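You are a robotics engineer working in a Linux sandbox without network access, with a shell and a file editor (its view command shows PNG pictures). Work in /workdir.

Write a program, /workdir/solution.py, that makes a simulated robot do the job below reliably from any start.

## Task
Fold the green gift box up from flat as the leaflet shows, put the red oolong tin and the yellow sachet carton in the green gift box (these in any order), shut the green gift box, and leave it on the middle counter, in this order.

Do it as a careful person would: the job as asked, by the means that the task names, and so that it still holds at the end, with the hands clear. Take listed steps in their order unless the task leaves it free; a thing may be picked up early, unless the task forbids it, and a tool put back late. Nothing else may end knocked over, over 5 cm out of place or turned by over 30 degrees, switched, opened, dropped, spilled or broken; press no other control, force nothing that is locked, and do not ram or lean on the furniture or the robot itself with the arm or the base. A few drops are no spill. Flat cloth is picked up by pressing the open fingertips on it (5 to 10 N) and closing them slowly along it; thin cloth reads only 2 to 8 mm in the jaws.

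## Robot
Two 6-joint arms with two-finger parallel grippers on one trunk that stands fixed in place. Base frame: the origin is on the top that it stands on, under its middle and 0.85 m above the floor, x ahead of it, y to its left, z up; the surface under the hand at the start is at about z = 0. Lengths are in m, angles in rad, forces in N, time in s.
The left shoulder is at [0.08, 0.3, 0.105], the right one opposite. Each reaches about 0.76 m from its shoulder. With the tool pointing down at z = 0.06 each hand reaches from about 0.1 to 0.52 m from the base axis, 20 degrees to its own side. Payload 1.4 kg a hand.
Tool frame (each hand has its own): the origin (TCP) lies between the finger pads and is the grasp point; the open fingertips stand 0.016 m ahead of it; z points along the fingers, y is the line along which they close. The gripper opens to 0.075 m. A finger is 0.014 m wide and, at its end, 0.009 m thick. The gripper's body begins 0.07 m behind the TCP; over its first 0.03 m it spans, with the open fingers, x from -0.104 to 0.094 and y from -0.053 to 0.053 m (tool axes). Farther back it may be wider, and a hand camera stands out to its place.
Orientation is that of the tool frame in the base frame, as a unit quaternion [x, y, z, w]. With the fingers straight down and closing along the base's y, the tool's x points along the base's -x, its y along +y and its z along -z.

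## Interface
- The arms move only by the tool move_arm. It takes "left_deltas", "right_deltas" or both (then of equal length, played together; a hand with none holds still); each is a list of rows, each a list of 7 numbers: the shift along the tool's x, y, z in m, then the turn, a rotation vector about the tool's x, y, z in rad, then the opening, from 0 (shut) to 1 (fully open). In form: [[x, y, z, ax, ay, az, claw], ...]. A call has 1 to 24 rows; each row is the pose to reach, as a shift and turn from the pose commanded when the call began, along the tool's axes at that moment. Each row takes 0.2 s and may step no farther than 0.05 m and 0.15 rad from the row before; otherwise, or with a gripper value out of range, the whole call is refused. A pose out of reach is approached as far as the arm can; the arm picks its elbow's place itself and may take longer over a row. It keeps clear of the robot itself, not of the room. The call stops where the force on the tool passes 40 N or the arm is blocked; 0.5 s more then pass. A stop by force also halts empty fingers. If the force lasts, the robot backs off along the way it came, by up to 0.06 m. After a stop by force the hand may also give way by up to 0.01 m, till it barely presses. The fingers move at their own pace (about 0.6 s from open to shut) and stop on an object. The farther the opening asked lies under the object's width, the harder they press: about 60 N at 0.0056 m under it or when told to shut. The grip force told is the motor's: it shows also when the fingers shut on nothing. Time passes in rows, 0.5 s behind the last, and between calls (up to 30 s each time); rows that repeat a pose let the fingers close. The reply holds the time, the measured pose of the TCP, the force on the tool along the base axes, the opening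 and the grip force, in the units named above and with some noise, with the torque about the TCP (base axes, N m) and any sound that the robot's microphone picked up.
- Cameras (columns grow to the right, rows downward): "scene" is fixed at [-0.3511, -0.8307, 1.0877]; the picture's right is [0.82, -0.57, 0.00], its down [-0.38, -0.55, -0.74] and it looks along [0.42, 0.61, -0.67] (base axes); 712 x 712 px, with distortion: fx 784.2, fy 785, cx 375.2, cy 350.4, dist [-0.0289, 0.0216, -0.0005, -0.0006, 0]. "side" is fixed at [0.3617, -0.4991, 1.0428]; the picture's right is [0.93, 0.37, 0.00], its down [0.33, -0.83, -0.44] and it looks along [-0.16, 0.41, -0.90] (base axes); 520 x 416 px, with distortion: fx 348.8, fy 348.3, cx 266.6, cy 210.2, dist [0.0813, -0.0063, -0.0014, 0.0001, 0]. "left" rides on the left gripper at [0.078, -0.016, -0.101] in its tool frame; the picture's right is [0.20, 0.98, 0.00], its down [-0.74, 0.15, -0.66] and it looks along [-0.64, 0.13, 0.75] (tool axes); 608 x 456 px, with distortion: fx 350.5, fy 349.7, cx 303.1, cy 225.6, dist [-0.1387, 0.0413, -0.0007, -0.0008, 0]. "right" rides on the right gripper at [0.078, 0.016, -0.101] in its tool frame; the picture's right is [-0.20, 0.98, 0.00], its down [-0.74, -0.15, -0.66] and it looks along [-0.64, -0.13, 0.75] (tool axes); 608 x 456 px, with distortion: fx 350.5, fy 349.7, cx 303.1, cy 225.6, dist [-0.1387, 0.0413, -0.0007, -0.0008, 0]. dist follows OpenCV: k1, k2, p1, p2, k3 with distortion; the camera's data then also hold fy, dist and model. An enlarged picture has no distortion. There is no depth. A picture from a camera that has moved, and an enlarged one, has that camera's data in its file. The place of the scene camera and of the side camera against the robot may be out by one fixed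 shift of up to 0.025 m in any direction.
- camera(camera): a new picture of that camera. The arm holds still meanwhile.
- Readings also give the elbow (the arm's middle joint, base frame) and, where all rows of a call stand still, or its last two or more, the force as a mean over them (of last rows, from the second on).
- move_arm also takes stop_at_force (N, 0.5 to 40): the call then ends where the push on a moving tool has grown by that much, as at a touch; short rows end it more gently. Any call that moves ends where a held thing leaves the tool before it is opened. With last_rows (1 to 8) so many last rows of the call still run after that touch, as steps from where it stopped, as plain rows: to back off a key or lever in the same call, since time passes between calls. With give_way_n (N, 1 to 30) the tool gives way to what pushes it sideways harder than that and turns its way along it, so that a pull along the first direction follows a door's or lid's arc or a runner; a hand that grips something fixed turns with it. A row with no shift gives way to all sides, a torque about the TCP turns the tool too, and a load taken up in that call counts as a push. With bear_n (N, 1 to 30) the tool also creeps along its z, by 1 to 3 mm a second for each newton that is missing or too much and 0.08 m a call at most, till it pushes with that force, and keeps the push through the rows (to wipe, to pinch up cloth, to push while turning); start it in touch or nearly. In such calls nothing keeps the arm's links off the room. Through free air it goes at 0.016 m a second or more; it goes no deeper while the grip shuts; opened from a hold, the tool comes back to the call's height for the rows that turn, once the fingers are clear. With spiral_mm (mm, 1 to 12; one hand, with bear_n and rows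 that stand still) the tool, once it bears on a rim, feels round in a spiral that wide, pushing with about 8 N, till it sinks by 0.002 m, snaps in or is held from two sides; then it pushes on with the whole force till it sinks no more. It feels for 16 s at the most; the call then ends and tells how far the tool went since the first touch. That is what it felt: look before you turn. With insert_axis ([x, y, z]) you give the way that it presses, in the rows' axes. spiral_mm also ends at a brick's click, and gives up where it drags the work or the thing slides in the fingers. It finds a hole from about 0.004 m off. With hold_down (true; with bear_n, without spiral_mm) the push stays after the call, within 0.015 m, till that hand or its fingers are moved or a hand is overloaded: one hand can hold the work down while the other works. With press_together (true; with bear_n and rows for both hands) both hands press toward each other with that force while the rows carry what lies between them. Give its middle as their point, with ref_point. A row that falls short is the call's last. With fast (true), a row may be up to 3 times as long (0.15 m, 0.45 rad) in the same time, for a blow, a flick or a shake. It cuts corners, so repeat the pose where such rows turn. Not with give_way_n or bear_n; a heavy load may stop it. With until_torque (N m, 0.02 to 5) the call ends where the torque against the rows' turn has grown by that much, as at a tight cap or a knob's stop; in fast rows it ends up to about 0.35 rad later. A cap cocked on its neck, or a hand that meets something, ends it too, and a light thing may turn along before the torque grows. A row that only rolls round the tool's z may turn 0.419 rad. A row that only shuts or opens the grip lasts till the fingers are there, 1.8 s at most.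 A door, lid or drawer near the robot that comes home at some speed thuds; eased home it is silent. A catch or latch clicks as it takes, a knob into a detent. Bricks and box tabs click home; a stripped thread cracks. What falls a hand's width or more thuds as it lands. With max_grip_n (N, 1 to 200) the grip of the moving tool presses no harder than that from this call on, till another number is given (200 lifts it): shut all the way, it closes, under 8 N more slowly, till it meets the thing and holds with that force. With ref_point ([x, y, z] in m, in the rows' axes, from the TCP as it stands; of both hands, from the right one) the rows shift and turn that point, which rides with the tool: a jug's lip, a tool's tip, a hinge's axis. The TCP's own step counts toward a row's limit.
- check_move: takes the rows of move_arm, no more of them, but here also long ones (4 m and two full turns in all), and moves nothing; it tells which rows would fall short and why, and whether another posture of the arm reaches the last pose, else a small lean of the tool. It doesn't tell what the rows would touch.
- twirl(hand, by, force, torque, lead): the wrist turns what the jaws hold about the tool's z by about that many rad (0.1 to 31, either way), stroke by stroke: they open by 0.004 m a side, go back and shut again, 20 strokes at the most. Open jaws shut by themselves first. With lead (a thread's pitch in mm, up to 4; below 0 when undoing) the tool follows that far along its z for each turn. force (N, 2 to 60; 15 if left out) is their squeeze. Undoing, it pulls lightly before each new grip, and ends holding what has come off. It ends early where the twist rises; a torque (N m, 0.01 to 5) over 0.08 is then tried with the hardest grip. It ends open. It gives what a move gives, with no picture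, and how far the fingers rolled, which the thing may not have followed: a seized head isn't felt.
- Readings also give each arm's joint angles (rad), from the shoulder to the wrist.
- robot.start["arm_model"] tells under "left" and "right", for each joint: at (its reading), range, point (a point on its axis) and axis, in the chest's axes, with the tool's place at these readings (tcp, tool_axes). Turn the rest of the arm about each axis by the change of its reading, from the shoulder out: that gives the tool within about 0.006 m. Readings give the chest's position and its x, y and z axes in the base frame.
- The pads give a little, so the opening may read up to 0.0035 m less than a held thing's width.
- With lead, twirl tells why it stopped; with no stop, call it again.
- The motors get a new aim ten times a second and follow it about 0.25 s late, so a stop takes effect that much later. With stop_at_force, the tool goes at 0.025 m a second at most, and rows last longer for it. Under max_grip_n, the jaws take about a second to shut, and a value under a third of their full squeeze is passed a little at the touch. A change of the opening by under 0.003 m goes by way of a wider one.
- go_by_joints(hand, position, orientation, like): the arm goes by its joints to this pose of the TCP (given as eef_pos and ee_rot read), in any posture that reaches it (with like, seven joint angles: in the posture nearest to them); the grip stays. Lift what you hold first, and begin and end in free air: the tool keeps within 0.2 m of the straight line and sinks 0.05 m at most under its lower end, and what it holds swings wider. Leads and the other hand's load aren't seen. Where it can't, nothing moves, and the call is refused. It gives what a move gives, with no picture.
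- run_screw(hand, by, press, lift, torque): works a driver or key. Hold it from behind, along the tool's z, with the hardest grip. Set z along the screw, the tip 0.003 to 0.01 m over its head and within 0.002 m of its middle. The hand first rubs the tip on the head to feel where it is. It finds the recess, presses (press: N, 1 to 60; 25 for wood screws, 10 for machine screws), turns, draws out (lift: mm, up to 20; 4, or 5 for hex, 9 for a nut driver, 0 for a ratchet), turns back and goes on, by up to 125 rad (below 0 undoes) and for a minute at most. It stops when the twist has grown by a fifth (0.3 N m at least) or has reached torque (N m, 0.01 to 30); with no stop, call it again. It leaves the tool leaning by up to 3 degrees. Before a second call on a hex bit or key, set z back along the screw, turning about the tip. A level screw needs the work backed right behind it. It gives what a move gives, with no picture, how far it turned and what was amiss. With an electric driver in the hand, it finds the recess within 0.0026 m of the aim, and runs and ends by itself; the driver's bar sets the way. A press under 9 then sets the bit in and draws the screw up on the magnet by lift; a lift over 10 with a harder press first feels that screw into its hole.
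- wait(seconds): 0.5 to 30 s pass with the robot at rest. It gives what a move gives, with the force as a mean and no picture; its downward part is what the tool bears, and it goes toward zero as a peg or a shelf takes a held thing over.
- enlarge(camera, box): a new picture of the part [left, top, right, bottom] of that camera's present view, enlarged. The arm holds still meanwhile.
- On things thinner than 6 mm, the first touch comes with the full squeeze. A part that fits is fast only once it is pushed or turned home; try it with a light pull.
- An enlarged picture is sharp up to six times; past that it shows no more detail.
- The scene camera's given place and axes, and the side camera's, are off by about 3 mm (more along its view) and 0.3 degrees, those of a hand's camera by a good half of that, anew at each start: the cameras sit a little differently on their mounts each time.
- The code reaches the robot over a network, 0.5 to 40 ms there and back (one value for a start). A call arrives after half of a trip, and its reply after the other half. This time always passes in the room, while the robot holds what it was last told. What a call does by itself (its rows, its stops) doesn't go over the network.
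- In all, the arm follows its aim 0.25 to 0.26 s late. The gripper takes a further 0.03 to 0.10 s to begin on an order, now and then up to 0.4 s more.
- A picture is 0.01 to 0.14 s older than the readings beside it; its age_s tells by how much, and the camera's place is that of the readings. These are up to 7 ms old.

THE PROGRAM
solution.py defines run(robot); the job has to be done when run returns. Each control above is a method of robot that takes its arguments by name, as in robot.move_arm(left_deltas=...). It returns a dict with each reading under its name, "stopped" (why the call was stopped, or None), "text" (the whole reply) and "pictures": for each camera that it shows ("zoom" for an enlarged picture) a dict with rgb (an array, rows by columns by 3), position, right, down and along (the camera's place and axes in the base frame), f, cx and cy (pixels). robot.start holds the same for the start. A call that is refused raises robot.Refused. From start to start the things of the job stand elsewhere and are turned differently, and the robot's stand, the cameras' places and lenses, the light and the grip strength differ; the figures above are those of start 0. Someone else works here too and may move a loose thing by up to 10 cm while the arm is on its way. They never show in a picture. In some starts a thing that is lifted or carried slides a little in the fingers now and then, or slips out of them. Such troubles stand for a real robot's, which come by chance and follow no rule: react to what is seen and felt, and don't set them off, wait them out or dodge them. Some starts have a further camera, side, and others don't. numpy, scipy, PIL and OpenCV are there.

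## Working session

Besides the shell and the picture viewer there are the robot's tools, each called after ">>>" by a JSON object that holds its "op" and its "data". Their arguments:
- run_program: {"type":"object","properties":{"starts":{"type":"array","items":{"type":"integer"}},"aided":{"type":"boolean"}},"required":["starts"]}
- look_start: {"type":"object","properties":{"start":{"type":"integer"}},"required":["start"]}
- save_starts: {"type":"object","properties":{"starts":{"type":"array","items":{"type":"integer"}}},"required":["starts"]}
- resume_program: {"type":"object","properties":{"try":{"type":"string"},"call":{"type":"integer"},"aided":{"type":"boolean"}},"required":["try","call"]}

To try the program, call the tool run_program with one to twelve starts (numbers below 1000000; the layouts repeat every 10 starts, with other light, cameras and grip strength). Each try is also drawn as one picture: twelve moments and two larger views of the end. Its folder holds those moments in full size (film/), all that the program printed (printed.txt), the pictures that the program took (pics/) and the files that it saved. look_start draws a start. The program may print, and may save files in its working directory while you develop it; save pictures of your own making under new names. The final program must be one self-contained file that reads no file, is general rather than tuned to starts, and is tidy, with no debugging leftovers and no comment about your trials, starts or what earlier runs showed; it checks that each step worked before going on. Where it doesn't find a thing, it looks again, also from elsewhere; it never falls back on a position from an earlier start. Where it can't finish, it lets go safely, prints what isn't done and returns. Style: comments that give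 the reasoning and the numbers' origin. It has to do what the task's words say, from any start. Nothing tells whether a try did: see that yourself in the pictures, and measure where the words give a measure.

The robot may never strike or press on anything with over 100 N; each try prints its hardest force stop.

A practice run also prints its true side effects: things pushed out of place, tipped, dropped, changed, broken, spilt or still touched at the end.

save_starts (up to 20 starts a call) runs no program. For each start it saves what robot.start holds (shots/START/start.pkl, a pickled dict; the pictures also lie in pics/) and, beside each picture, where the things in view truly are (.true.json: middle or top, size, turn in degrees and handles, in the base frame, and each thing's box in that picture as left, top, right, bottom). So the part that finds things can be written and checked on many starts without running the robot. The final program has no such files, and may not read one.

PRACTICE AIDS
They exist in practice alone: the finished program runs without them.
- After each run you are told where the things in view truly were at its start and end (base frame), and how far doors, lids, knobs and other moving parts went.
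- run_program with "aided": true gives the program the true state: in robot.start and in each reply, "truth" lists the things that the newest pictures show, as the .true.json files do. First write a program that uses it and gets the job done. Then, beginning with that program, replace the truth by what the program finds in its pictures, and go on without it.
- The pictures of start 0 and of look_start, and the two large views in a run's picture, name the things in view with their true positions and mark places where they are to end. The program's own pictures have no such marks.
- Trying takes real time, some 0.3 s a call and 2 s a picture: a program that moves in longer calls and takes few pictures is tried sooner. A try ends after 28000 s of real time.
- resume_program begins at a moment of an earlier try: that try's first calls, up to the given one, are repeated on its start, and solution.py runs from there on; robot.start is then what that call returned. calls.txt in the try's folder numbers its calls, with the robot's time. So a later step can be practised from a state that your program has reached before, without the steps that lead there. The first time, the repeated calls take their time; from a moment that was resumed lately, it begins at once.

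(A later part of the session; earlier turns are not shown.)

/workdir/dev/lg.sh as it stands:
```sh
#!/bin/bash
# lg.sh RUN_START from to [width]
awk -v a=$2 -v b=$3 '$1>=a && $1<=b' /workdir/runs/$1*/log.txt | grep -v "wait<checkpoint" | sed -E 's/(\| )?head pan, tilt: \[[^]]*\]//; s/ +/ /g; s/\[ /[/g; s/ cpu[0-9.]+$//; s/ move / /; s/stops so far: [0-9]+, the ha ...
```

```bash
cd /workdir; ls runs | tail -12; grep -n "======" runs/086_start114/log.txt | tail -8; grep -n "======" runs/086_start110/log.txt | tail -4
```

```text
085_start108
085_start109
086_start110
086_start111
086_start112
086_start113
086_start114
086_start115
086_start116
086_start117
086_start118
086_start119
450: 573  908.0 ====== fold_wing -1 cpu 95
473: 602  958.0 ====== shut_lid cpu 98
495: 631 1001.1 ====== shut_lid cpu 102
511: 653 1031.8 ====== shut_lid cpu 105
525: 671 1058.0 ====== shut_lid cpu 108
543: 697 1095.2 ====== shut_lid cpu 113
562: 724 1130.7 ====== shut_lid cpu 117
578: 746 1159.7 ====== shut_lid cpu 121
435: 554  882.9 ====== fold_wing 1 cpu 96
456: 581  926.3 ====== fold_wing -1 cpu 99
479: 610  975.0 ====== shut_lid cpu 103
506: 646 1030.2 ====== None cpu 107
```

```bash
cd /workdir; dev/lg.sh 086_start114 602 672 230; echo; dev/lg.sh 086_start110 610 650 230
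```

```text
 602 958.0 ====== shut_lid cpu 98
 603 960.8 hold_front<shut_lid l11 F[-4 4 4] w2.6 g53 {box245,-19,-18}
 605 960.8 U[scsi] fit 0.87 box [245.1 -18. -17.9] err [0.1 1. 0.1] F 90 B 90 tuck 40 feL 89 beL 89 wL 95 oL 90 tL 83 iL 96 feR 89 beR 89 wR 100 oR 90 tR 83 iR 96
 606 963.3 withdraw<release<shut_lid l8 F[-1 -1 -3] w28.6 g0 
 607 969.0 travel<park<shut_lid l24 F[-5 0 -3] w28.6 g0 
 608 969.9 travel<park<shut_lid l2 F[-5 -2 -2] w28.6 g0 
 610 969.9 U[scsi] fit 0.90 box [244.9 -18.4 -17.9] err [-0.1 0.6 0.1] F 90 B 90 tuck 40 feL 89 beL 89 wL 96 oL 91 tL 83 iL 96 feR 89 beR 89 wR 100 oR 90 tR 83 iR 96
 611 973.4 travel<approach<shut_lid r11 F[-5 -4 -5] w39.4 g0 
 614 973.4 U[scsiri] fit 0.93 box [244.9 -18.2 -17.9] err [-0.1 0.8 0.1] F 90 B 91 tuck 41 feL 89 beL 89 wL 96 oL 92 tL 83 iL 96 feR 89 beR 89 wR 101 oR 90 tR 83 iR 96
 615 974.6 approach<shut_lid r1 F[-4 -3 -5] w39.4 g0 
 616 980.5 shut_lid r24 F[3 4 5] w37.2 g2 {lid34 tuck107}
 617 983.3 shut_lid r9 F[-1 2 4] w36.1 g2 {box254,-22,-17 F91 lid68 tuck81}
 618 984.6 shut_lid r4 F[0 -1 4] w32.2 g1 {lid78 tuck69}
 619 986.4 shut_lid r6 F[0 -6 -1] w70.5 g1 {lid73 tuck60}
 620 988.5 shut_lid r8 F[-1 -4 10] w70.4 g2 {lid86 tuck43}
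 621 992.1 wait wait<shut_lid 
 622 994.8 shut_lid r11 F[0 -1 -3] w70.1 g0 {lid52 tuck47}
 623 996.7 face<inspect<shut_lid r6 F[1 4 3] w70.1 g0 
 626 996.7 U[scsiri] fit 0.83 box [255.5 -22.2 -17.5] err [-0.5 0.8 -0.5] F 91 B 93 lid 48 tuck 89(47!) feL 89 beL 89 wL 90(94) oL 90 tL 83 iL 96 feR 89 beR 89 wR 98 oR 89 tR 83 iR 96
 627 999.3 face<inspect<shut_lid r6 F[0 0 -3] w70.1 g0 
 630 999.3 U[scsiriri] fit 0.91 box [255.8 -21.8 -17.1] err [-0.2 1.2 -0.1] F 90 B 93 lid 49 tuck 47 feL 89 beL 89 wL 90(94) oL 90 tL 83 iL 96 feR 89 beR 89 wR 101 oR 90 tR 83 iR 96
 631 1001.1 ====== shut_lid cpu 102
 633 1001.1 U[scsi] fit 0.86 box [256. -21.9 -16.9] err [-0. 1.1 0.1] F 91 B 93 lid 49 tuck 47 feL 89 beL 89 wL 90(94) oL 90 tL 83 iL 96 feR 89 beR 89 wR 101 oR 91 tR 83 iR 96
 634 1004.2 travel<approach<shut_lid r9 F[0 -1 3] w46.3 g0 
 637 1004.2 U[scsiri] fit 0.90 box [256.1 -22.6 -17.2] err [0.1 0.4 -0.2] F 91 B 93 lid 49 tuck 47 feL 89 beL 89 wL 90(94) oL 90 tL 83 iL 96 feR 89 beR 89 wR 101 oR 90 tR 83 iR 96
 638 1005.4 approach<shut_lid r1 F[0 0 -2] w46.3 g0 
 639 1009.5 shut_lid r18 F[0 -1 2] w36.3 g1 {box285,-30,-15 lid71 tuck60}
 640 1010.9 shut_lid r4 F[0 0 3] w31.4 g0 {lid76}
 641 1012.6 shut_lid r6 F[0 -5 -2] w69.6 g0 {box295,-33,-15 lid70}
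 642 1014.9 shut_lid r8 F[0 -3 1] w69.6 g0 {lid82}
 643 1018.4 wait wait<shut_lid 
 644 1021.2 shut_lid r11 F[0 1 -2] w69.6 g0 {box300,-33,-16 lid52}
 645 1025.4 face<inspect<shut_lid r17 F[-2 -4 -3] w69.6 g0 
 648 1025.4 U[scsiri] fit 0.85 box [299.5 -32.4 -15.9] err [-0.5 0.6 0.1] F 91 B 93 lid 90(52!) tuck 89(60!) feL 89 beL 89 wL 90(94) oL 90 tL 83 iL 96 feR 89 beR 89 wR 90(99!) oR 90 tR 83 iR 96
 649 1030.0 face<inspect<shut_lid r12 F[1 2 2] w69.6 g0 
 652 1030.0 U[scsiriri] fit 0.86 box [299.1 -32.4 -15.9] err [-0.9 0.6 0.1] F 90 B 92 lid 51 tuck 62 feL 89 beL 89 wL 90(94) oL 90 tL 83 iL 96 feR 89 beR 89 wR 90(99!) oR 90 tR 83 iR 96
 653 1031.8 ====== shut_lid cpu 105
 655 1031.8 U[scsi] fit 0.90 box [298.9 -33.2 -15.9] err [-1.1 -0.2 0.1] F 90 B 93 lid 50 tuck 62 feL 89 beL 89 wL 90(94) oL 90 tL 83 iL 96 feR 89 beR 89 wR 90(99!) oR 90 tR 83 iR 96
 656 1034.4 travel<approach<shut_lid r7 F[0 0 2] w52.6 g0 
 659 1034.4 U[scsiri] fit 0.78 box [299.6 -32.5 -16. ] err [-0.4 0.5 0. ] F 90 B 93 lid 50 tuck 64(60) feL 89 beL 89 wL 90(94) oL 90 tL 83 iL 96 feR 89 beR 89 wR 90(99!) oR 90 tR 83 iR 96
 660 1035.7 approach<shut_lid r1 F[-2 -5 -4] w52.6 g0 
 661 1039.5 shut_lid r16 F[2 5 2] w36.3 g0 {box328,-40,-14 lid72}
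 662 1040.8 shut_lid r4 F[0 0 3] w31.8 g0 {lid78}
 663 1042.5 shut_lid r6 F[-2 -4 -2] w70.1 g0 {box338,-42,-12 lid71}
 664 1044.7 shut_lid r8 F[0 -2 1] w70.1 g0 {lid81}
 665 1048.2 wait wait<shut_lid 
 666 1051.0 shut_lid r11 F[0 0 -5] w70.0 g0 {lid52}
 667 1055.9 face<inspect<shut_lid r21 F[-3 -5 -4] w70.0 g0 
 670 1055.9 U[scsiri] fit 0.71 box [337. -40.4 -11.2] err [-2. 0.6 0.8] F 89 B 98(91) lid 44(52) tuck 58 feL 89 beL 89 wL 90(94) oL 90 tL 83 iL 96 feR 89 beR 89 wR 102(99) oR 90 tR 83 iR 96
 671 1058.0 ====== shut_lid cpu 108

 610 975.0 ====== shut_lid cpu 103
 611 977.7 hold_front<shut_lid l11 F[3 -3 2] w2.2 g60 {box257,-19,-18}
 613 977.7 U[scsi] fit 0.92 box [245.4 -21.6 -18.5] err [-11.6 -2.6 -0.5] F 89 B 89 tuck 42 feL 89 beL 89 wL 100 oL 90 tL 83 iL 96 feR 89 beR 89 wR 99 oR 91 tR 83 iR 96
 614 980.2 withdraw<release<shut_lid l8 F[0 -1 -4] w28.3 g0 
 615 986.0 travel<park<shut_lid l24 F[-5 -1 -3] w28.3 g0 
 616 986.7 travel<park<shut_lid l1 F[-6 -1 -2] w28.3 g0 
 618 986.7 U[scsi] fit 0.94 box [245.6 -21.7 -18.7] err [-11.4 -2.7 -0.7] F 89 B 89 tuck 42 feL 89 beL 89 wL 100 oL 90 tL 83 iL 96 feR 89 beR 89 wR 99 oR 90 tR 83 iR 96
 619 990.6 travel<approach<shut_lid r13 F[-2 -2 -3] w40.3 g0 
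 622 990.6 U[scsiri] fit 0.93 box [245.5 -21.9 -18.8] err [-11.5 -2.9 -0.8] F 89 B 89 tuck 41 feL 89 beL 89 wL 100 oL 90 tL 83 iL 96 feR 89 beR 89 wR 98 oR 90 tR 83 iR 96
 623 991.8 approach<shut_lid r1 F[6 4 5] w40.3 g0 
 624 997.7 shut_lid r24 F[2 2 5] w36.8 g2 {lid30 tuck109}
 625 1000.8 shut_lid r10 F[-2 0 4] w37.2 g5 {box262,-21,-18 F91 lid63}
 626 1002.3 shut_lid r4 F[-2 1 -4] w31.8 g0 stopped in row 4 (right hand): the held thing left the tool {lid76 tuck102}
 627 1003.0 shut_lid l1 F[-5 -1 -3] w28.3 g0 r1 F[1 1 3] w31.9 g0 
 628 1004.8 shut_lid r6 F[-1 -2 -1] w70.6 g0 
 629 1006.9 shut_lid r8 F[1 0 5] w70.7 g1 {lid91 tuck88}
 630 1010.5 wait wait<shut_lid 
 631 1013.2 shut_lid r11 F[0 0 -3] w70.4 g0 
 632 1014.9 face<inspect<shut_lid r5 F[1 0 0] w70.4 g0 
 633 1015.7 go_b face<inspect<shut_lid r0 F[2 2 3] w70.4 g0 
 636 1015.7 U[scsiri] fit 0.92 box [250.3 -23.5 -18.6] err [-11.7 -2.5 -0.6] F 89 B 93 lid 90 tuck 89 feL 89 beL 89 wL 90(99!) oL 90 tL 83 iL 96 feR 89 beR 89 wR 90(98) oR 90 tR 83 iR 96
 637 1019.5 face<inspect<shut_lid r12 F[-1 -5 -3] w70.4 g0 
 640 1019.5 U[scsiriri] fit 0.92 box [250.6 -23.1 -18.6] err [-11.4 -2.1 -0.6] F 88 B 94 lid 90 tuck 89 feL 89 beL 89 wL 90(99!) oL 90 tL 83 iL 96 feR 89 beR 89 wR 90(98) oR 90 tR 83 iR 96
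 641 1025.8 face<inspect<shut_lid r24 F[-3 -5 -2] w70.4 g0 
 642 1028.2 face<inspect<shut_lid r9 F[-4 -5 -3] w70.4 g0 
 645 1028.2 U[scsiririri] fit 0.91 box [250.7 -23.3 -18.6] err [-11.3 -2.3 -0.6] F 88 B 93 lid 90 tuck 89 feL 89 beL 89 wL 90(99!) oL 90 tL 83 iL 96 feR 89 beR 89 wR 90(98) oR 90 tR 83 iR 96
 646 1030.2 ====== None cpu 107
 647 1035.6 travel<park r24 F[2 0 2] w70.4 g0 
 648 1036.5 travel<park r2 F[-6 0 -1] w70.4 g0 
 648 1036.5 END []
```

```bash
cd /workdir; for r in runs/08[56]_start*; do grep -H "seat_tab" $r/log.txt | sed -E 's/ +/ /g; s/runs.//; s/.log.txt//' | cut -c1-200; done | head -70; dev/lg.sh 086_start113 1 2000 200 | grep -n -B12 -A22 "seat_tab" | sed -n 1,60p
```

```text
086_start113: 547 869.7 move take_route<travel<approach<seat_tab<roll_side r9 F[-1 0 2] w0.0 g38 stops so far: 2, the hardest at 40 N 
086_start113: 551 870.9 move approach<seat_tab<roll_side r1 F[-3 -3 -4] w0.0 g38 stops so far: 2, the hardest at 40 N 
086_start113: 552 875.5 move seat_tab<roll_side r20 F[-1 -1 0] w0.0 g38 heard: click | stops so far: 2, the hardest at 40 N {box243,-14,-5^69 tR93 iR87}
086_start113: 553 877.2 move seat_tab<roll_side r6 F[ 0 1 -4] w0.0 g39 stops so far: 2, the hardest at 40 N 
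086_start115: 439 692.5 move take_route<travel<approach<seat_tab<roll_side l23 F[1 0 2] w0.0 g42 stops so far: 3, the hardest at 40 N 
086_start115: 443 694.0 move approach<seat_tab<roll_side l1 F[-2 3 -2] w0.0 g41 stops so far: 3, the hardest at 40 N 
086_start115: 444 698.8 move seat_tab<roll_side l21 F[ 2 -1 14] w0.0 g42 heard: click | stops so far: 3, the hardest at 40 N {tL80 iL99}
086_start115: 445 700.5 move seat_tab<roll_side l6 F[ 0 -1 -4] w0.0 g42 stops so far: 3, the hardest at 40 N 
086_start116: 491 796.9 move take_route<travel<approach<seat_tab<roll_side r24 F[1 0 3] w0.0 g37 
086_start116: 494 796.9 TROUBLE the box is not as it was roll_side:1909>seat_tab:1915>approach:1408
403- 529 848.7 roll_side r4 F[1 3 1] w28.2 g0  {box250,41,2 iR63}
404- 530 850.6 roll_side r7 F[-1 0 1] w8.9 g32  {box253,47,2^2 tR71 iR109}
405- 531 851.7 roll_side r3 F[-1 -1 19] w8.9 g32  
406- 532 854.0 roll_side r7 F[1 -1 7] w10.6 g5  {box246,37,2 tR74 iR105}
407- 533 855.3 roll_side r4 F[1 0 -2] w24.0 g0  
408- 534 857.0 roll_side r6 F[-1 0 -2] w56.1 g0  {box246,37,2^2}
409- 535 859.1 face<inspect<roll_side r7 F[2 2 3] w56.1 g0  {box246,37,2}
410- 538 859.1 U[scsiri] fit 0.90 box [244.5 39.1 1.6] err [-1.5 2.1 -0.4] F 88 B 85 tuck 42 feL 89 beL 89 oL 92 tL 83 iL 96 feR 85(89) beR 80(89!) oR 89 tR 83(77) iR 96(102)
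411- 539 861.8 face<inspect<roll_side r6 F[-3 -2 -4] w56.1 g0  
412- 542 861.8 U[scsiriri] fit 0.89 box [244.2 38.9 1.6] err [-1.8 1.9 -0.4] F 88 B 85 tuck 42 feL 89 beL 89 oL 90 tL 83 iL 96 feR 85(89) beR 80(89!) oR 89 tR 83(77) iR 96(102)
413- 543 865.9 face<inspect<roll_side r11 F[2 -4 -2] w56.1 g0  
414- 546 865.9 U[scsiririri] fit 0.88 box [244.6 39.2 1.6] err [-1.4 2.2 -0.4] F 87 B 85 tuck 42 feL 89 beL 89 oL 92 tL 83 iL 96 feR 85(89) beR 80(89!) oR 90 tR 83(77) iR 96(102)
415: 547 869.7 travel<approach<seat_tab<roll_side r9 F[-1 0 2] w0.0 g38  
416- 550 869.7 U[scsiri] fit 0.89 box [244.6 39. 1.6] err [-1.4 2. -0.4] F 88 B 85 tuck 42 feL 89 beL 89 oL 91 tL 83 iL 96 feR 89 beR 89 oR 90 tR 83(77) iR 96(102)
417: 551 870.9 approach<seat_tab<roll_side r1 F[-3 -3 -4] w0.0 g38  
418: 552 875.5 seat_tab<roll_side r20 F[-1 -1 0] w0.0 g38 heard: click |  {box243,-14,-5^69 tR93 iR87}
419: 553 877.2 seat_tab<roll_side r6 F[0 1 -4] w0.0 g39  
420- 556 877.2 U[scsiri] fit 0.19 box [250.2 -5.3 5.2] err [8.2 10.7 9.2] TILT69 F 88 B 85 tuck 42 feL 89 beL 89 oL 90 tL 83 iL 96 feR 89 beR 89 oR 90 tR 83(93!) iR 96(87!)
421- 558 877.2 U[scsiri] fit 0.25 box [257.2 -6.1 -3.3] err [15.2 9.9 0.7] TILT69 F 88 B 85 tuck 42 feL 89 beL 89 oL 90 tL 83 iL 96 feR 89 beR 89 oR 89 tR 83(93!) iR 96(87!)
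422- 559 881.0 ====== pack carton cpu 99
423- 560 885.3 travel<park<pack r16 F[-6 1 -3] w0.0 g39  {box283,5,-34}
424- 562 885.3 U[scsi] fit 0.81 box [280.4 5.9 -34.5] err [-2.6 0.9 -0.5] F 88 B 90(84) lid -8(0!) tuck 44 feL 89 beL 89 oL 90 tL 83 iL 96 feR 89 beR 89 oR 90 tR 83(93!) iR 96(87!)
425- 564 885.3 ITEM carton scsi (array([257.6, -402.1, 8.5]), 150) ('true', array([262., -403., 9.]), 151.0, 0)
426- 565 888.3 travel<pick<pack r7 F[4 -1 1] w74.9 g0  
427- 568 888.3 ITEM carton riscsi (array([257.7, -401.6, 8.5]), 150) ('true', array([262., -403., 9.]), 151.0, 0)
428- 569 890.2 pick<pack r4 F[0 -1 3] w74.9 g0  
429- 570 892.1 pick<pack r5 F[0 0 3] w74.9 g0  
430- 571 893.8 pick<pack r6 F[0 -1 0] w53.5 g18  
431- 572 895.4 pick<pack r5 F[0 1 -3] w53.5 g18  
432- 573 901.3 travel<approach<pack r24 F[0 1 -2] w53.5 g18  
433- 574 906.7 travel<approach<pack r24 F[1 0 1] w53.5 g18  
434- 575 907.4 travel<approach<pack r1 F[-2 -7 -4] w53.5 g18  
435- 578 907.4 U[scsiri] fit 0.72 box [281.1 7.2 -34.5] err [-1.9 2.2 -0.5] F 89 B 89(85) lid -5(0) tuck 42 feL 89 beL 89 oL 92 tL 83 iL 96 feR 89 beR 89 oR 90 tR 83(93!) iR 96(87!)
436- 579 909.0 approach<pack r1 F[-2 -8 -3] w53.5 g18  
437- 580 912.9 pack r17 F[0 1 1] w53.5 g18  
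438- 581 914.5 unhand<pack r5 F[1 1 1] w61.2 g0  
439- 582 917.5 pack r11 F[1 0 0] w61.2 g0  
440- 585 917.5 U[scsiri] fit 0.81 box [280.8 7.5 -34.4] err [-2.2 2.5 -0.4] F 89 B 88(85) lid -5(0) tuck 42 feL 89 beL 89 oL 92 tL 83 iL 96 feR 89 beR 89 oR 90 tR 83(93!) iR 96(87!)
441- 587 917.5 ITEM carton riscsi (array([284. , 6.6, 11.5]), 64) ('true', array([293., 3., 12.]), 56.0, 0)
```

```bash
cd /workdir; dev/lg.sh 086_start118 60 200 210 | grep -v ITEM | tail -62
```

```text
 104 159.8 feel<pull_back l8 F[1 -7 11] w0.0 g40 
 105 163.5 pull_back l16 F[0 8 2] w0.0 g40 {box12,24,17}
 106 165.1 pull_back l5 F[1 -1 -3] w0.0 g40 
 109 165.1 U[scsile] fit 0.86 box [13. 20.7 17.2] err [1. -3.3 0.2]
 110 166.8 ====== lift_tuck cpu 31
 111 168.2 travel<holder<lift_edge<lift_tuck l4 F[2 -2 0] w0.0 g40 
 112 174.2 travel<approach<pin<holder<lift_edge<lift_tuck r24 F[2 -6 0] w0.1 g44 
 113 175.5 travel<approach<pin<holder<lift_edge<lift_tuck r4 F[0 -1 2] w0.1 g44 
 116 175.5 U[scsiri] fit 0.80 box [12.9 20.8 17.2] err [0.9 -3.2 0.2]
 117 176.8 approach<pin<holder<lift_edge<lift_tuck r1 F[1 0 -3] w0.1 g44 
 118 178.8 feel<pin<holder<lift_edge<lift_tuck r7 F[-2 0 6] w0.1 g44 
 119 179.7 MEET -13 -9 83 [0.794, 0.244, 0.0, 1.861, 1.014, 1.607, -0.415] [1.55, 0.176, 0.0, 2.213, 0.316, 2.016, -0.777]
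 119 179.7 pin<holder<lift_edge<lift_tuck r3 F[0 2 9] w0.1 g44 right hand out of reach, approached as far as the arm can: row 2 (row 2: the arm would meet the robot's body; short by 0.017 m and 0.087 rad) 
 119 179.7 TROUBLE right hand out of reach, approached as far as the arm can: row 2 (row 2: the arm would meet the robot's body; short by 0.017 m and 0.087 rad) lift_tuck:1661>lift_edge:1634>holder:1655>pin:148
 120 180.4 let_go<recover<recover l1 F[3 -4 0] w0.0 g40 
 121 182.0 withdraw<let_go<recover<recover l5 F[0 0 -4] w0.0 g40 
 122 182.7 let_go<recover<recover r1 F[-1 -2 11] w0.1 g44 
 123 183.9 MEET -13 -9 94 [0.791, 0.201, 0.0, 1.77, 1.148, 1.602, -0.421] [1.552, 0.176, 0.0, 2.217, 0.311, 2.018, -0.775]
 123 183.9 withdraw<let_go<recover<recover r5 F[1 -3 11] w0.1 g44 right hand out of reach, approached as far as the arm can: row 3 (row 3: the arm would meet the robot's body; short by 0.016 m and 0.035 rad) 
 124 187.7 travel<park<let_go<recover<recover l14 F[0 0 1] w0.0 g40 
 125 193.9 travel<park<let_go<recover<recover r24 F[-4 -3 -4] w0.1 g44 {box20,25,17}
 126 198.5 travel<park<let_go<recover<recover r20 F[-5 1 -2] w0.1 g44 
 127 199.2 go_b travel<park<let_go<recover<recover r0 F[6 0 2] w0.1 g44 
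 128 204.6 face<recover<recover l23 F[2 -1 2] w0.0 g40 
 129 209.7 face<recover<recover r18 F[0 2 3] w0.1 g44 
 133 209.7 U[scsileri] fit 0.82 box [20.2 21.8 16.6] err [0.2 -3.2 -0.4]
 134 216.0 travel<park<recover<recover l24 F[-4 -1 -1] w0.0 g40 
 135 220.2 travel<park<recover<recover r18 F[-6 1 -3] w0.1 g44 
 136 221.3 ====== lift_tuck cpu 36
 137 225.3 travel<holder<lift_edge<lift_tuck l15 F[-4 4 -1] w0.0 g40 
 138 231.3 travel<approach<pin<holder<lift_edge<lift_tuck r24 F[0 4 2] w0.1 g44 
 139 232.9 travel<approach<pin<holder<lift_edge<lift_tuck r5 F[1 -5 0] w0.1 g44 
 142 232.9 U[scsiri] fit 0.79 box [19.9 22. 16.6] err [-0.1 -3. -0.4]
 143 234.2 approach<pin<holder<lift_edge<lift_tuck r1 F[0 2 1] w0.1 g44 
 144 236.3 feel<pin<holder<lift_edge<lift_tuck r7 F[-2 -2 7] w0.1 g43 
 145 237.4 MEET -13 -9 82 [0.791, 0.274, 0.0, 1.81, 1.025, 1.611, -0.438] [1.527, 0.183, 0.0, 2.208, 0.318, 2.005, -0.792]
 145 237.4 pin<holder<lift_edge<lift_tuck r3 F[1 2 12] w0.1 g44 right hand out of reach, approached as far as the arm can: row 3 (row 3: the arm would meet the robot's body; short by 0.023 m and 0.105 rad) 
 145 237.4 TROUBLE right hand out of reach, approached as far as the arm can: row 3 (row 3: the arm would meet the robot's body; short by 0.023 m and 0.105 rad) lift_tuck:1661>lift_edge:1634>holder:1655>pin:148
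 146 238.2 let_go<recover<recover l1 F[-2 4 -1] w0.0 g40 
 147 239.7 withdraw<let_go<recover<recover l5 F[0 -1 -2] w0.0 g39 
 148 240.4 MEET -13 -9 91 [0.801, 0.237, 0.0, 1.712, 1.157, 1.611, -0.433] [1.527, 0.183, 0.0, 2.208, 0.319, 2.004, -0.792]
 148 240.4 let_go<recover<recover r1 F[0 2 13] w0.1 g44 right hand out of reach, approached as far as the arm can: row 1 (row 1: the arm would meet the robot's body; short by 0.007 m and 0.017 rad) 
 149 244.4 travel<park<let_go<recover<recover l15 F[-5 -1 -2] w0.0 g40 
 150 250.6 travel<park<let_go<recover<recover r24 F[-5 -2 -2] w0.1 g44 
 151 252.1 travel<park<let_go<recover<recover r5 F[-5 1 -2] w0.1 g43 
 152 252.9 go_b travel<park<let_go<recover<recover r0 F[6 1 2] w0.1 g44 
 153 258.2 face<recover<recover l23 F[2 -1 3] w0.0 g40 
 154 263.1 face<recover<recover r17 F[-2 2 2] w0.1 g44 
 158 263.1 U[scsileri] fit 0.81 box [21. 22.2 16.3] err [-0. -3.8 0.3]
 159 269.1 travel<park<recover<recover l24 F[-4 -1 -2] w0.0 g40 
 160 274.2 travel<park<recover<recover r19 F[-6 1 -1] w0.1 g44 
 161 275.2 ====== lift_tuck cpu 42
 162 279.3 travel<holder<lift_edge<lift_tuck l16 F[-4 3 -1] w0.0 g40 
 163 285.1 travel<approach<pin<holder<lift_edge<lift_tuck r24 F[0 5 1] w0.1 g44 
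 164 286.6 travel<approach<pin<holder<lift_edge<lift_tuck r5 F[0 -4 0] w0.1 g44 
 167 286.6 U[scsiri] fit 0.79 box [21.1 22.2 16.3] err [0.1 -3.8 0.3] tL 3(0)
 168 287.9 approach<pin<holder<lift_edge<lift_tuck r1 F[0 -5 0] w0.1 g44 
 169 289.9 feel<pin<holder<lift_edge<lift_tuck r7 F[-2 -1 6] w0.1 g43 
 170 291.0 MEET -13 -9 82 [0.794, 0.284, 0.0, 1.801, 1.023, 1.616, -0.447] [1.522, 0.183, 0.0, 2.204, 0.326, 2.004, -0.787]
 170 291.0 pin<holder<lift_edge<lift_tuck r3 F[3 5 12] w0.1 g43 right hand out of reach, approached as far as the arm can: row 3 (row 3: the arm would meet the robot's body; short by 0.021 m and 0.087 rad) 
 170 291.0 TROUBLE right hand out of reach, approached as far as the arm can: row 3 (row 3: the arm would meet the robot's body; short by 0.021 m and 0.087 rad) lift_tuck:1661>lift_edge:1634>holder:1655>pin:148
 170 291.0 END ['the box is not folded up', 'the tin is not in the box', 'the carton is not in the box', 'the lid is not shut']
```

```bash
cd /workdir; dev/lg.sh 086_start118 78 104 210; for s in 110 112 114 116 117 119; do grep -A14 "====== pull_back" runs/086_start$s/log.txt | grep -E "======|pull_back .*box|UPDATE" | sed -E 's/ +/ /g' | cut -c1-150 | head -5; done; grep -A14 "====== pull_back" runs/085_start108/log.txt | cut -c1-160
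```

```text
 78 128.8 unhand<put_down<set_aside r5 F[-1 1 -2] w61.7 g0 
 79 130.3 put_down<set_aside r5 F[0 -1 -3] w72.6 g0 
 82 130.3 ITEM carton riscsi (array([261.1, -403.8, 8.5]), 176) ('true', array([262., -403., 9.]), 179.0, 0)
 83 132.5 travel<park<set_aside r5 F[-6 1 -2] w72.6 g0 
 84 133.5 ====== pull_back cpu 21
 85 137.4 travel<approach<pull_back l11 F[4 -2 1] w0.0 g40 
 88 137.4 U[scsile] fit 0.80 box [64.1 146.3 9.7] err [0.1 -3.7 -0.3] tuck -8(-0)
 89 138.8 approach<pull_back l1 F[-4 0 -1] w0.0 g40 
 90 141.1 feel<pull_back l8 F[2 -3 18] w0.0 g39 
 91 144.6 pull_back l15 F[-4 4 -1] w0.0 g40 {box80,22,28}
 92 146.2 pull_back l5 F[-1 -2 -2] w0.0 g40 
 95 146.2 U[scsile] fit 0.09 box [24.1 93.8 6.3] err [-55.9 71.8 -21.7] tuck -8(-0)
 97 146.2 U[scsile] fit 0.89 box [80.5 19.4 27.7] err [0.5 -2.6 -0.3]
 98 152.0 ====== pull_back cpu 28
 99 156.1 travel<approach<pull_back l7 F[-3 6 0] w0.0 g40 
 102 156.1 U[scsile] fit 0.81 box [80.4 18.9 27.7] err [0.4 -3.1 -0.3]
 103 157.5 approach<pull_back l1 F[-3 6 0] w0.0 g40 
 104 159.8 feel<pull_back l8 F[1 -7 11] w0.0 g40 
 58 105.7 ====== pull_back cpu 21
 62 110.5 UPDATE[scsile] fit 0.77 n0 box [115.3 107.6 1. ] err [ 0.3 3.6 -0. ] cpu0.2
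 65 116.5 move pull_back l9 F[ 4 -2 0] w0.1 g44 {box91,90,1}
 69 118.1 UPDATE[scsile] fit 0.82 n0 box [91. 93.9 0.4] err [-0. 3.9 -0.6] cpu0.2
 70 119.8 ====== lift_tuck cpu 24
 59 97.7 ====== pull_back cpu 18
 63 102.2 UPDATE[scsile] fit 0.87 n0 box [117.1 132.5 12.6] err [-4.9 0.5 -0.4] cpu0.3
 66 109.4 move pull_back l15 F[-5 3 -2] w0.0 g41 {box93,106,0}
 70 111.0 UPDATE[scsile] fit 0.88 n0 box [ 89.1 105.6 -0. ] err [-3.9 -0.4 -0. ] cpu0.2
 71 112.6 ====== lift_tuck cpu 21
 65 127.4 ====== pull_back cpu 19
 69 132.0 UPDATE[scsile] fit 0.79 n0 box [ 98.4 125.6 2.4] err [ 2.4 -1.4 0.4] cpu0.3
 72 138.0 move pull_back l9 F[-3 5 0] w0.0 g39 {box76,113,0}
 76 139.6 UPDATE[scsile] fit 0.78 n0 box [ 78.1 111.7 -0.4] err [ 2.1 -1.3 -0.4] cpu0.3
 77 141.3 ====== lift_tuck cpu 21
 75 115.0 ====== pull_back cpu 21
 80 125.2 UPDATE[scsile] fit 0.82 n0 box [143. 66.9 -11.8] err [10. -2.1 0.2] F -3(0) cpu0.2
 83 132.4 move pull_back l16 F[ 2 -7 2] w0.0 g46 {box100,97,-2}
 87 133.9 UPDATE[scsile] fit 0.83 n0 box [108.1 97.2 -1.1] err [ 9.1 -0.8 -0.1] F -4(0) feL 3(-0) cpu0.3
 88 135.6 ====== lift_tuck cpu 24
  55   97.9 ====== pull_back cpu 16
  56  101.7 move travel<approach<pull_back l11 F[4 0 2] w0.2 g41 head pan, tilt: [0.148, 1.201] 
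  59  101.7 UPDATE[scsile] fit 0.74 n0 box [ 70.1 151.7   9.6] err [ 6.1  1.7 -0.4]  cpu0.3
  60  103.2 move approach<pull_back l1 F[-2  2 -3] w0.2 g41 head pan, tilt: [0.148, 1.201] 
  61  105.4 move feel<pull_back l8 F[ 2 -2 14] w0.2 g42 head pan, tilt: [0.148, 1.201] 
  62  109.7 move pull_back l16 F[-2  6  1] w0.2 g41 head pan, tilt: [0.148, 1.201] {box33,68,13}
  63  111.2 move pull_back l5 F[ 0  0 -3] w0.2 g41 head pan, tilt: [0.148, 1.201] 
  66  111.2 UPDATE[scsile] fit 0.76 n0 box [40.2 70.5 12.6] err [ 7.2  2.5 -0.4]  cpu0.9
  67  113.5 wait wait<checkpoint<next_step head pan, tilt: [0.148, 1.201] 
  67  113.5 ====== lift_tuck cpu 19
  68  116.3 move travel<holder<lift_edge<lift_tuck l10 F[-12  31  17] w0.2 g41 head pan, tilt: [0.148, 1.201] 
  69  122.4 move travel<approach<pin<holder<lift_edge<lift_tuck r24 F[ 0 -1  2] w0.0 g42 head pan, tilt: [0.148, 1.201] 
  70  126.6 move travel<approach<pin<holder<lift_edge<lift_tuck r18 F[-1  0  3] w0.0 g42 head pan, tilt: [0.148, 1.201] 
  73  126.6 UPDATE[scsiri] fit 0.89 n0 box [40.  70.6 13.1] err [7.  2.6 0.1]  cpu0.2
  74  127.9 move approach<pin<holder<lift_edge<lift_tuck r1 F[0 1 1] w0.0 g42 head pan, tilt: [0.148, 1.201] 
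```

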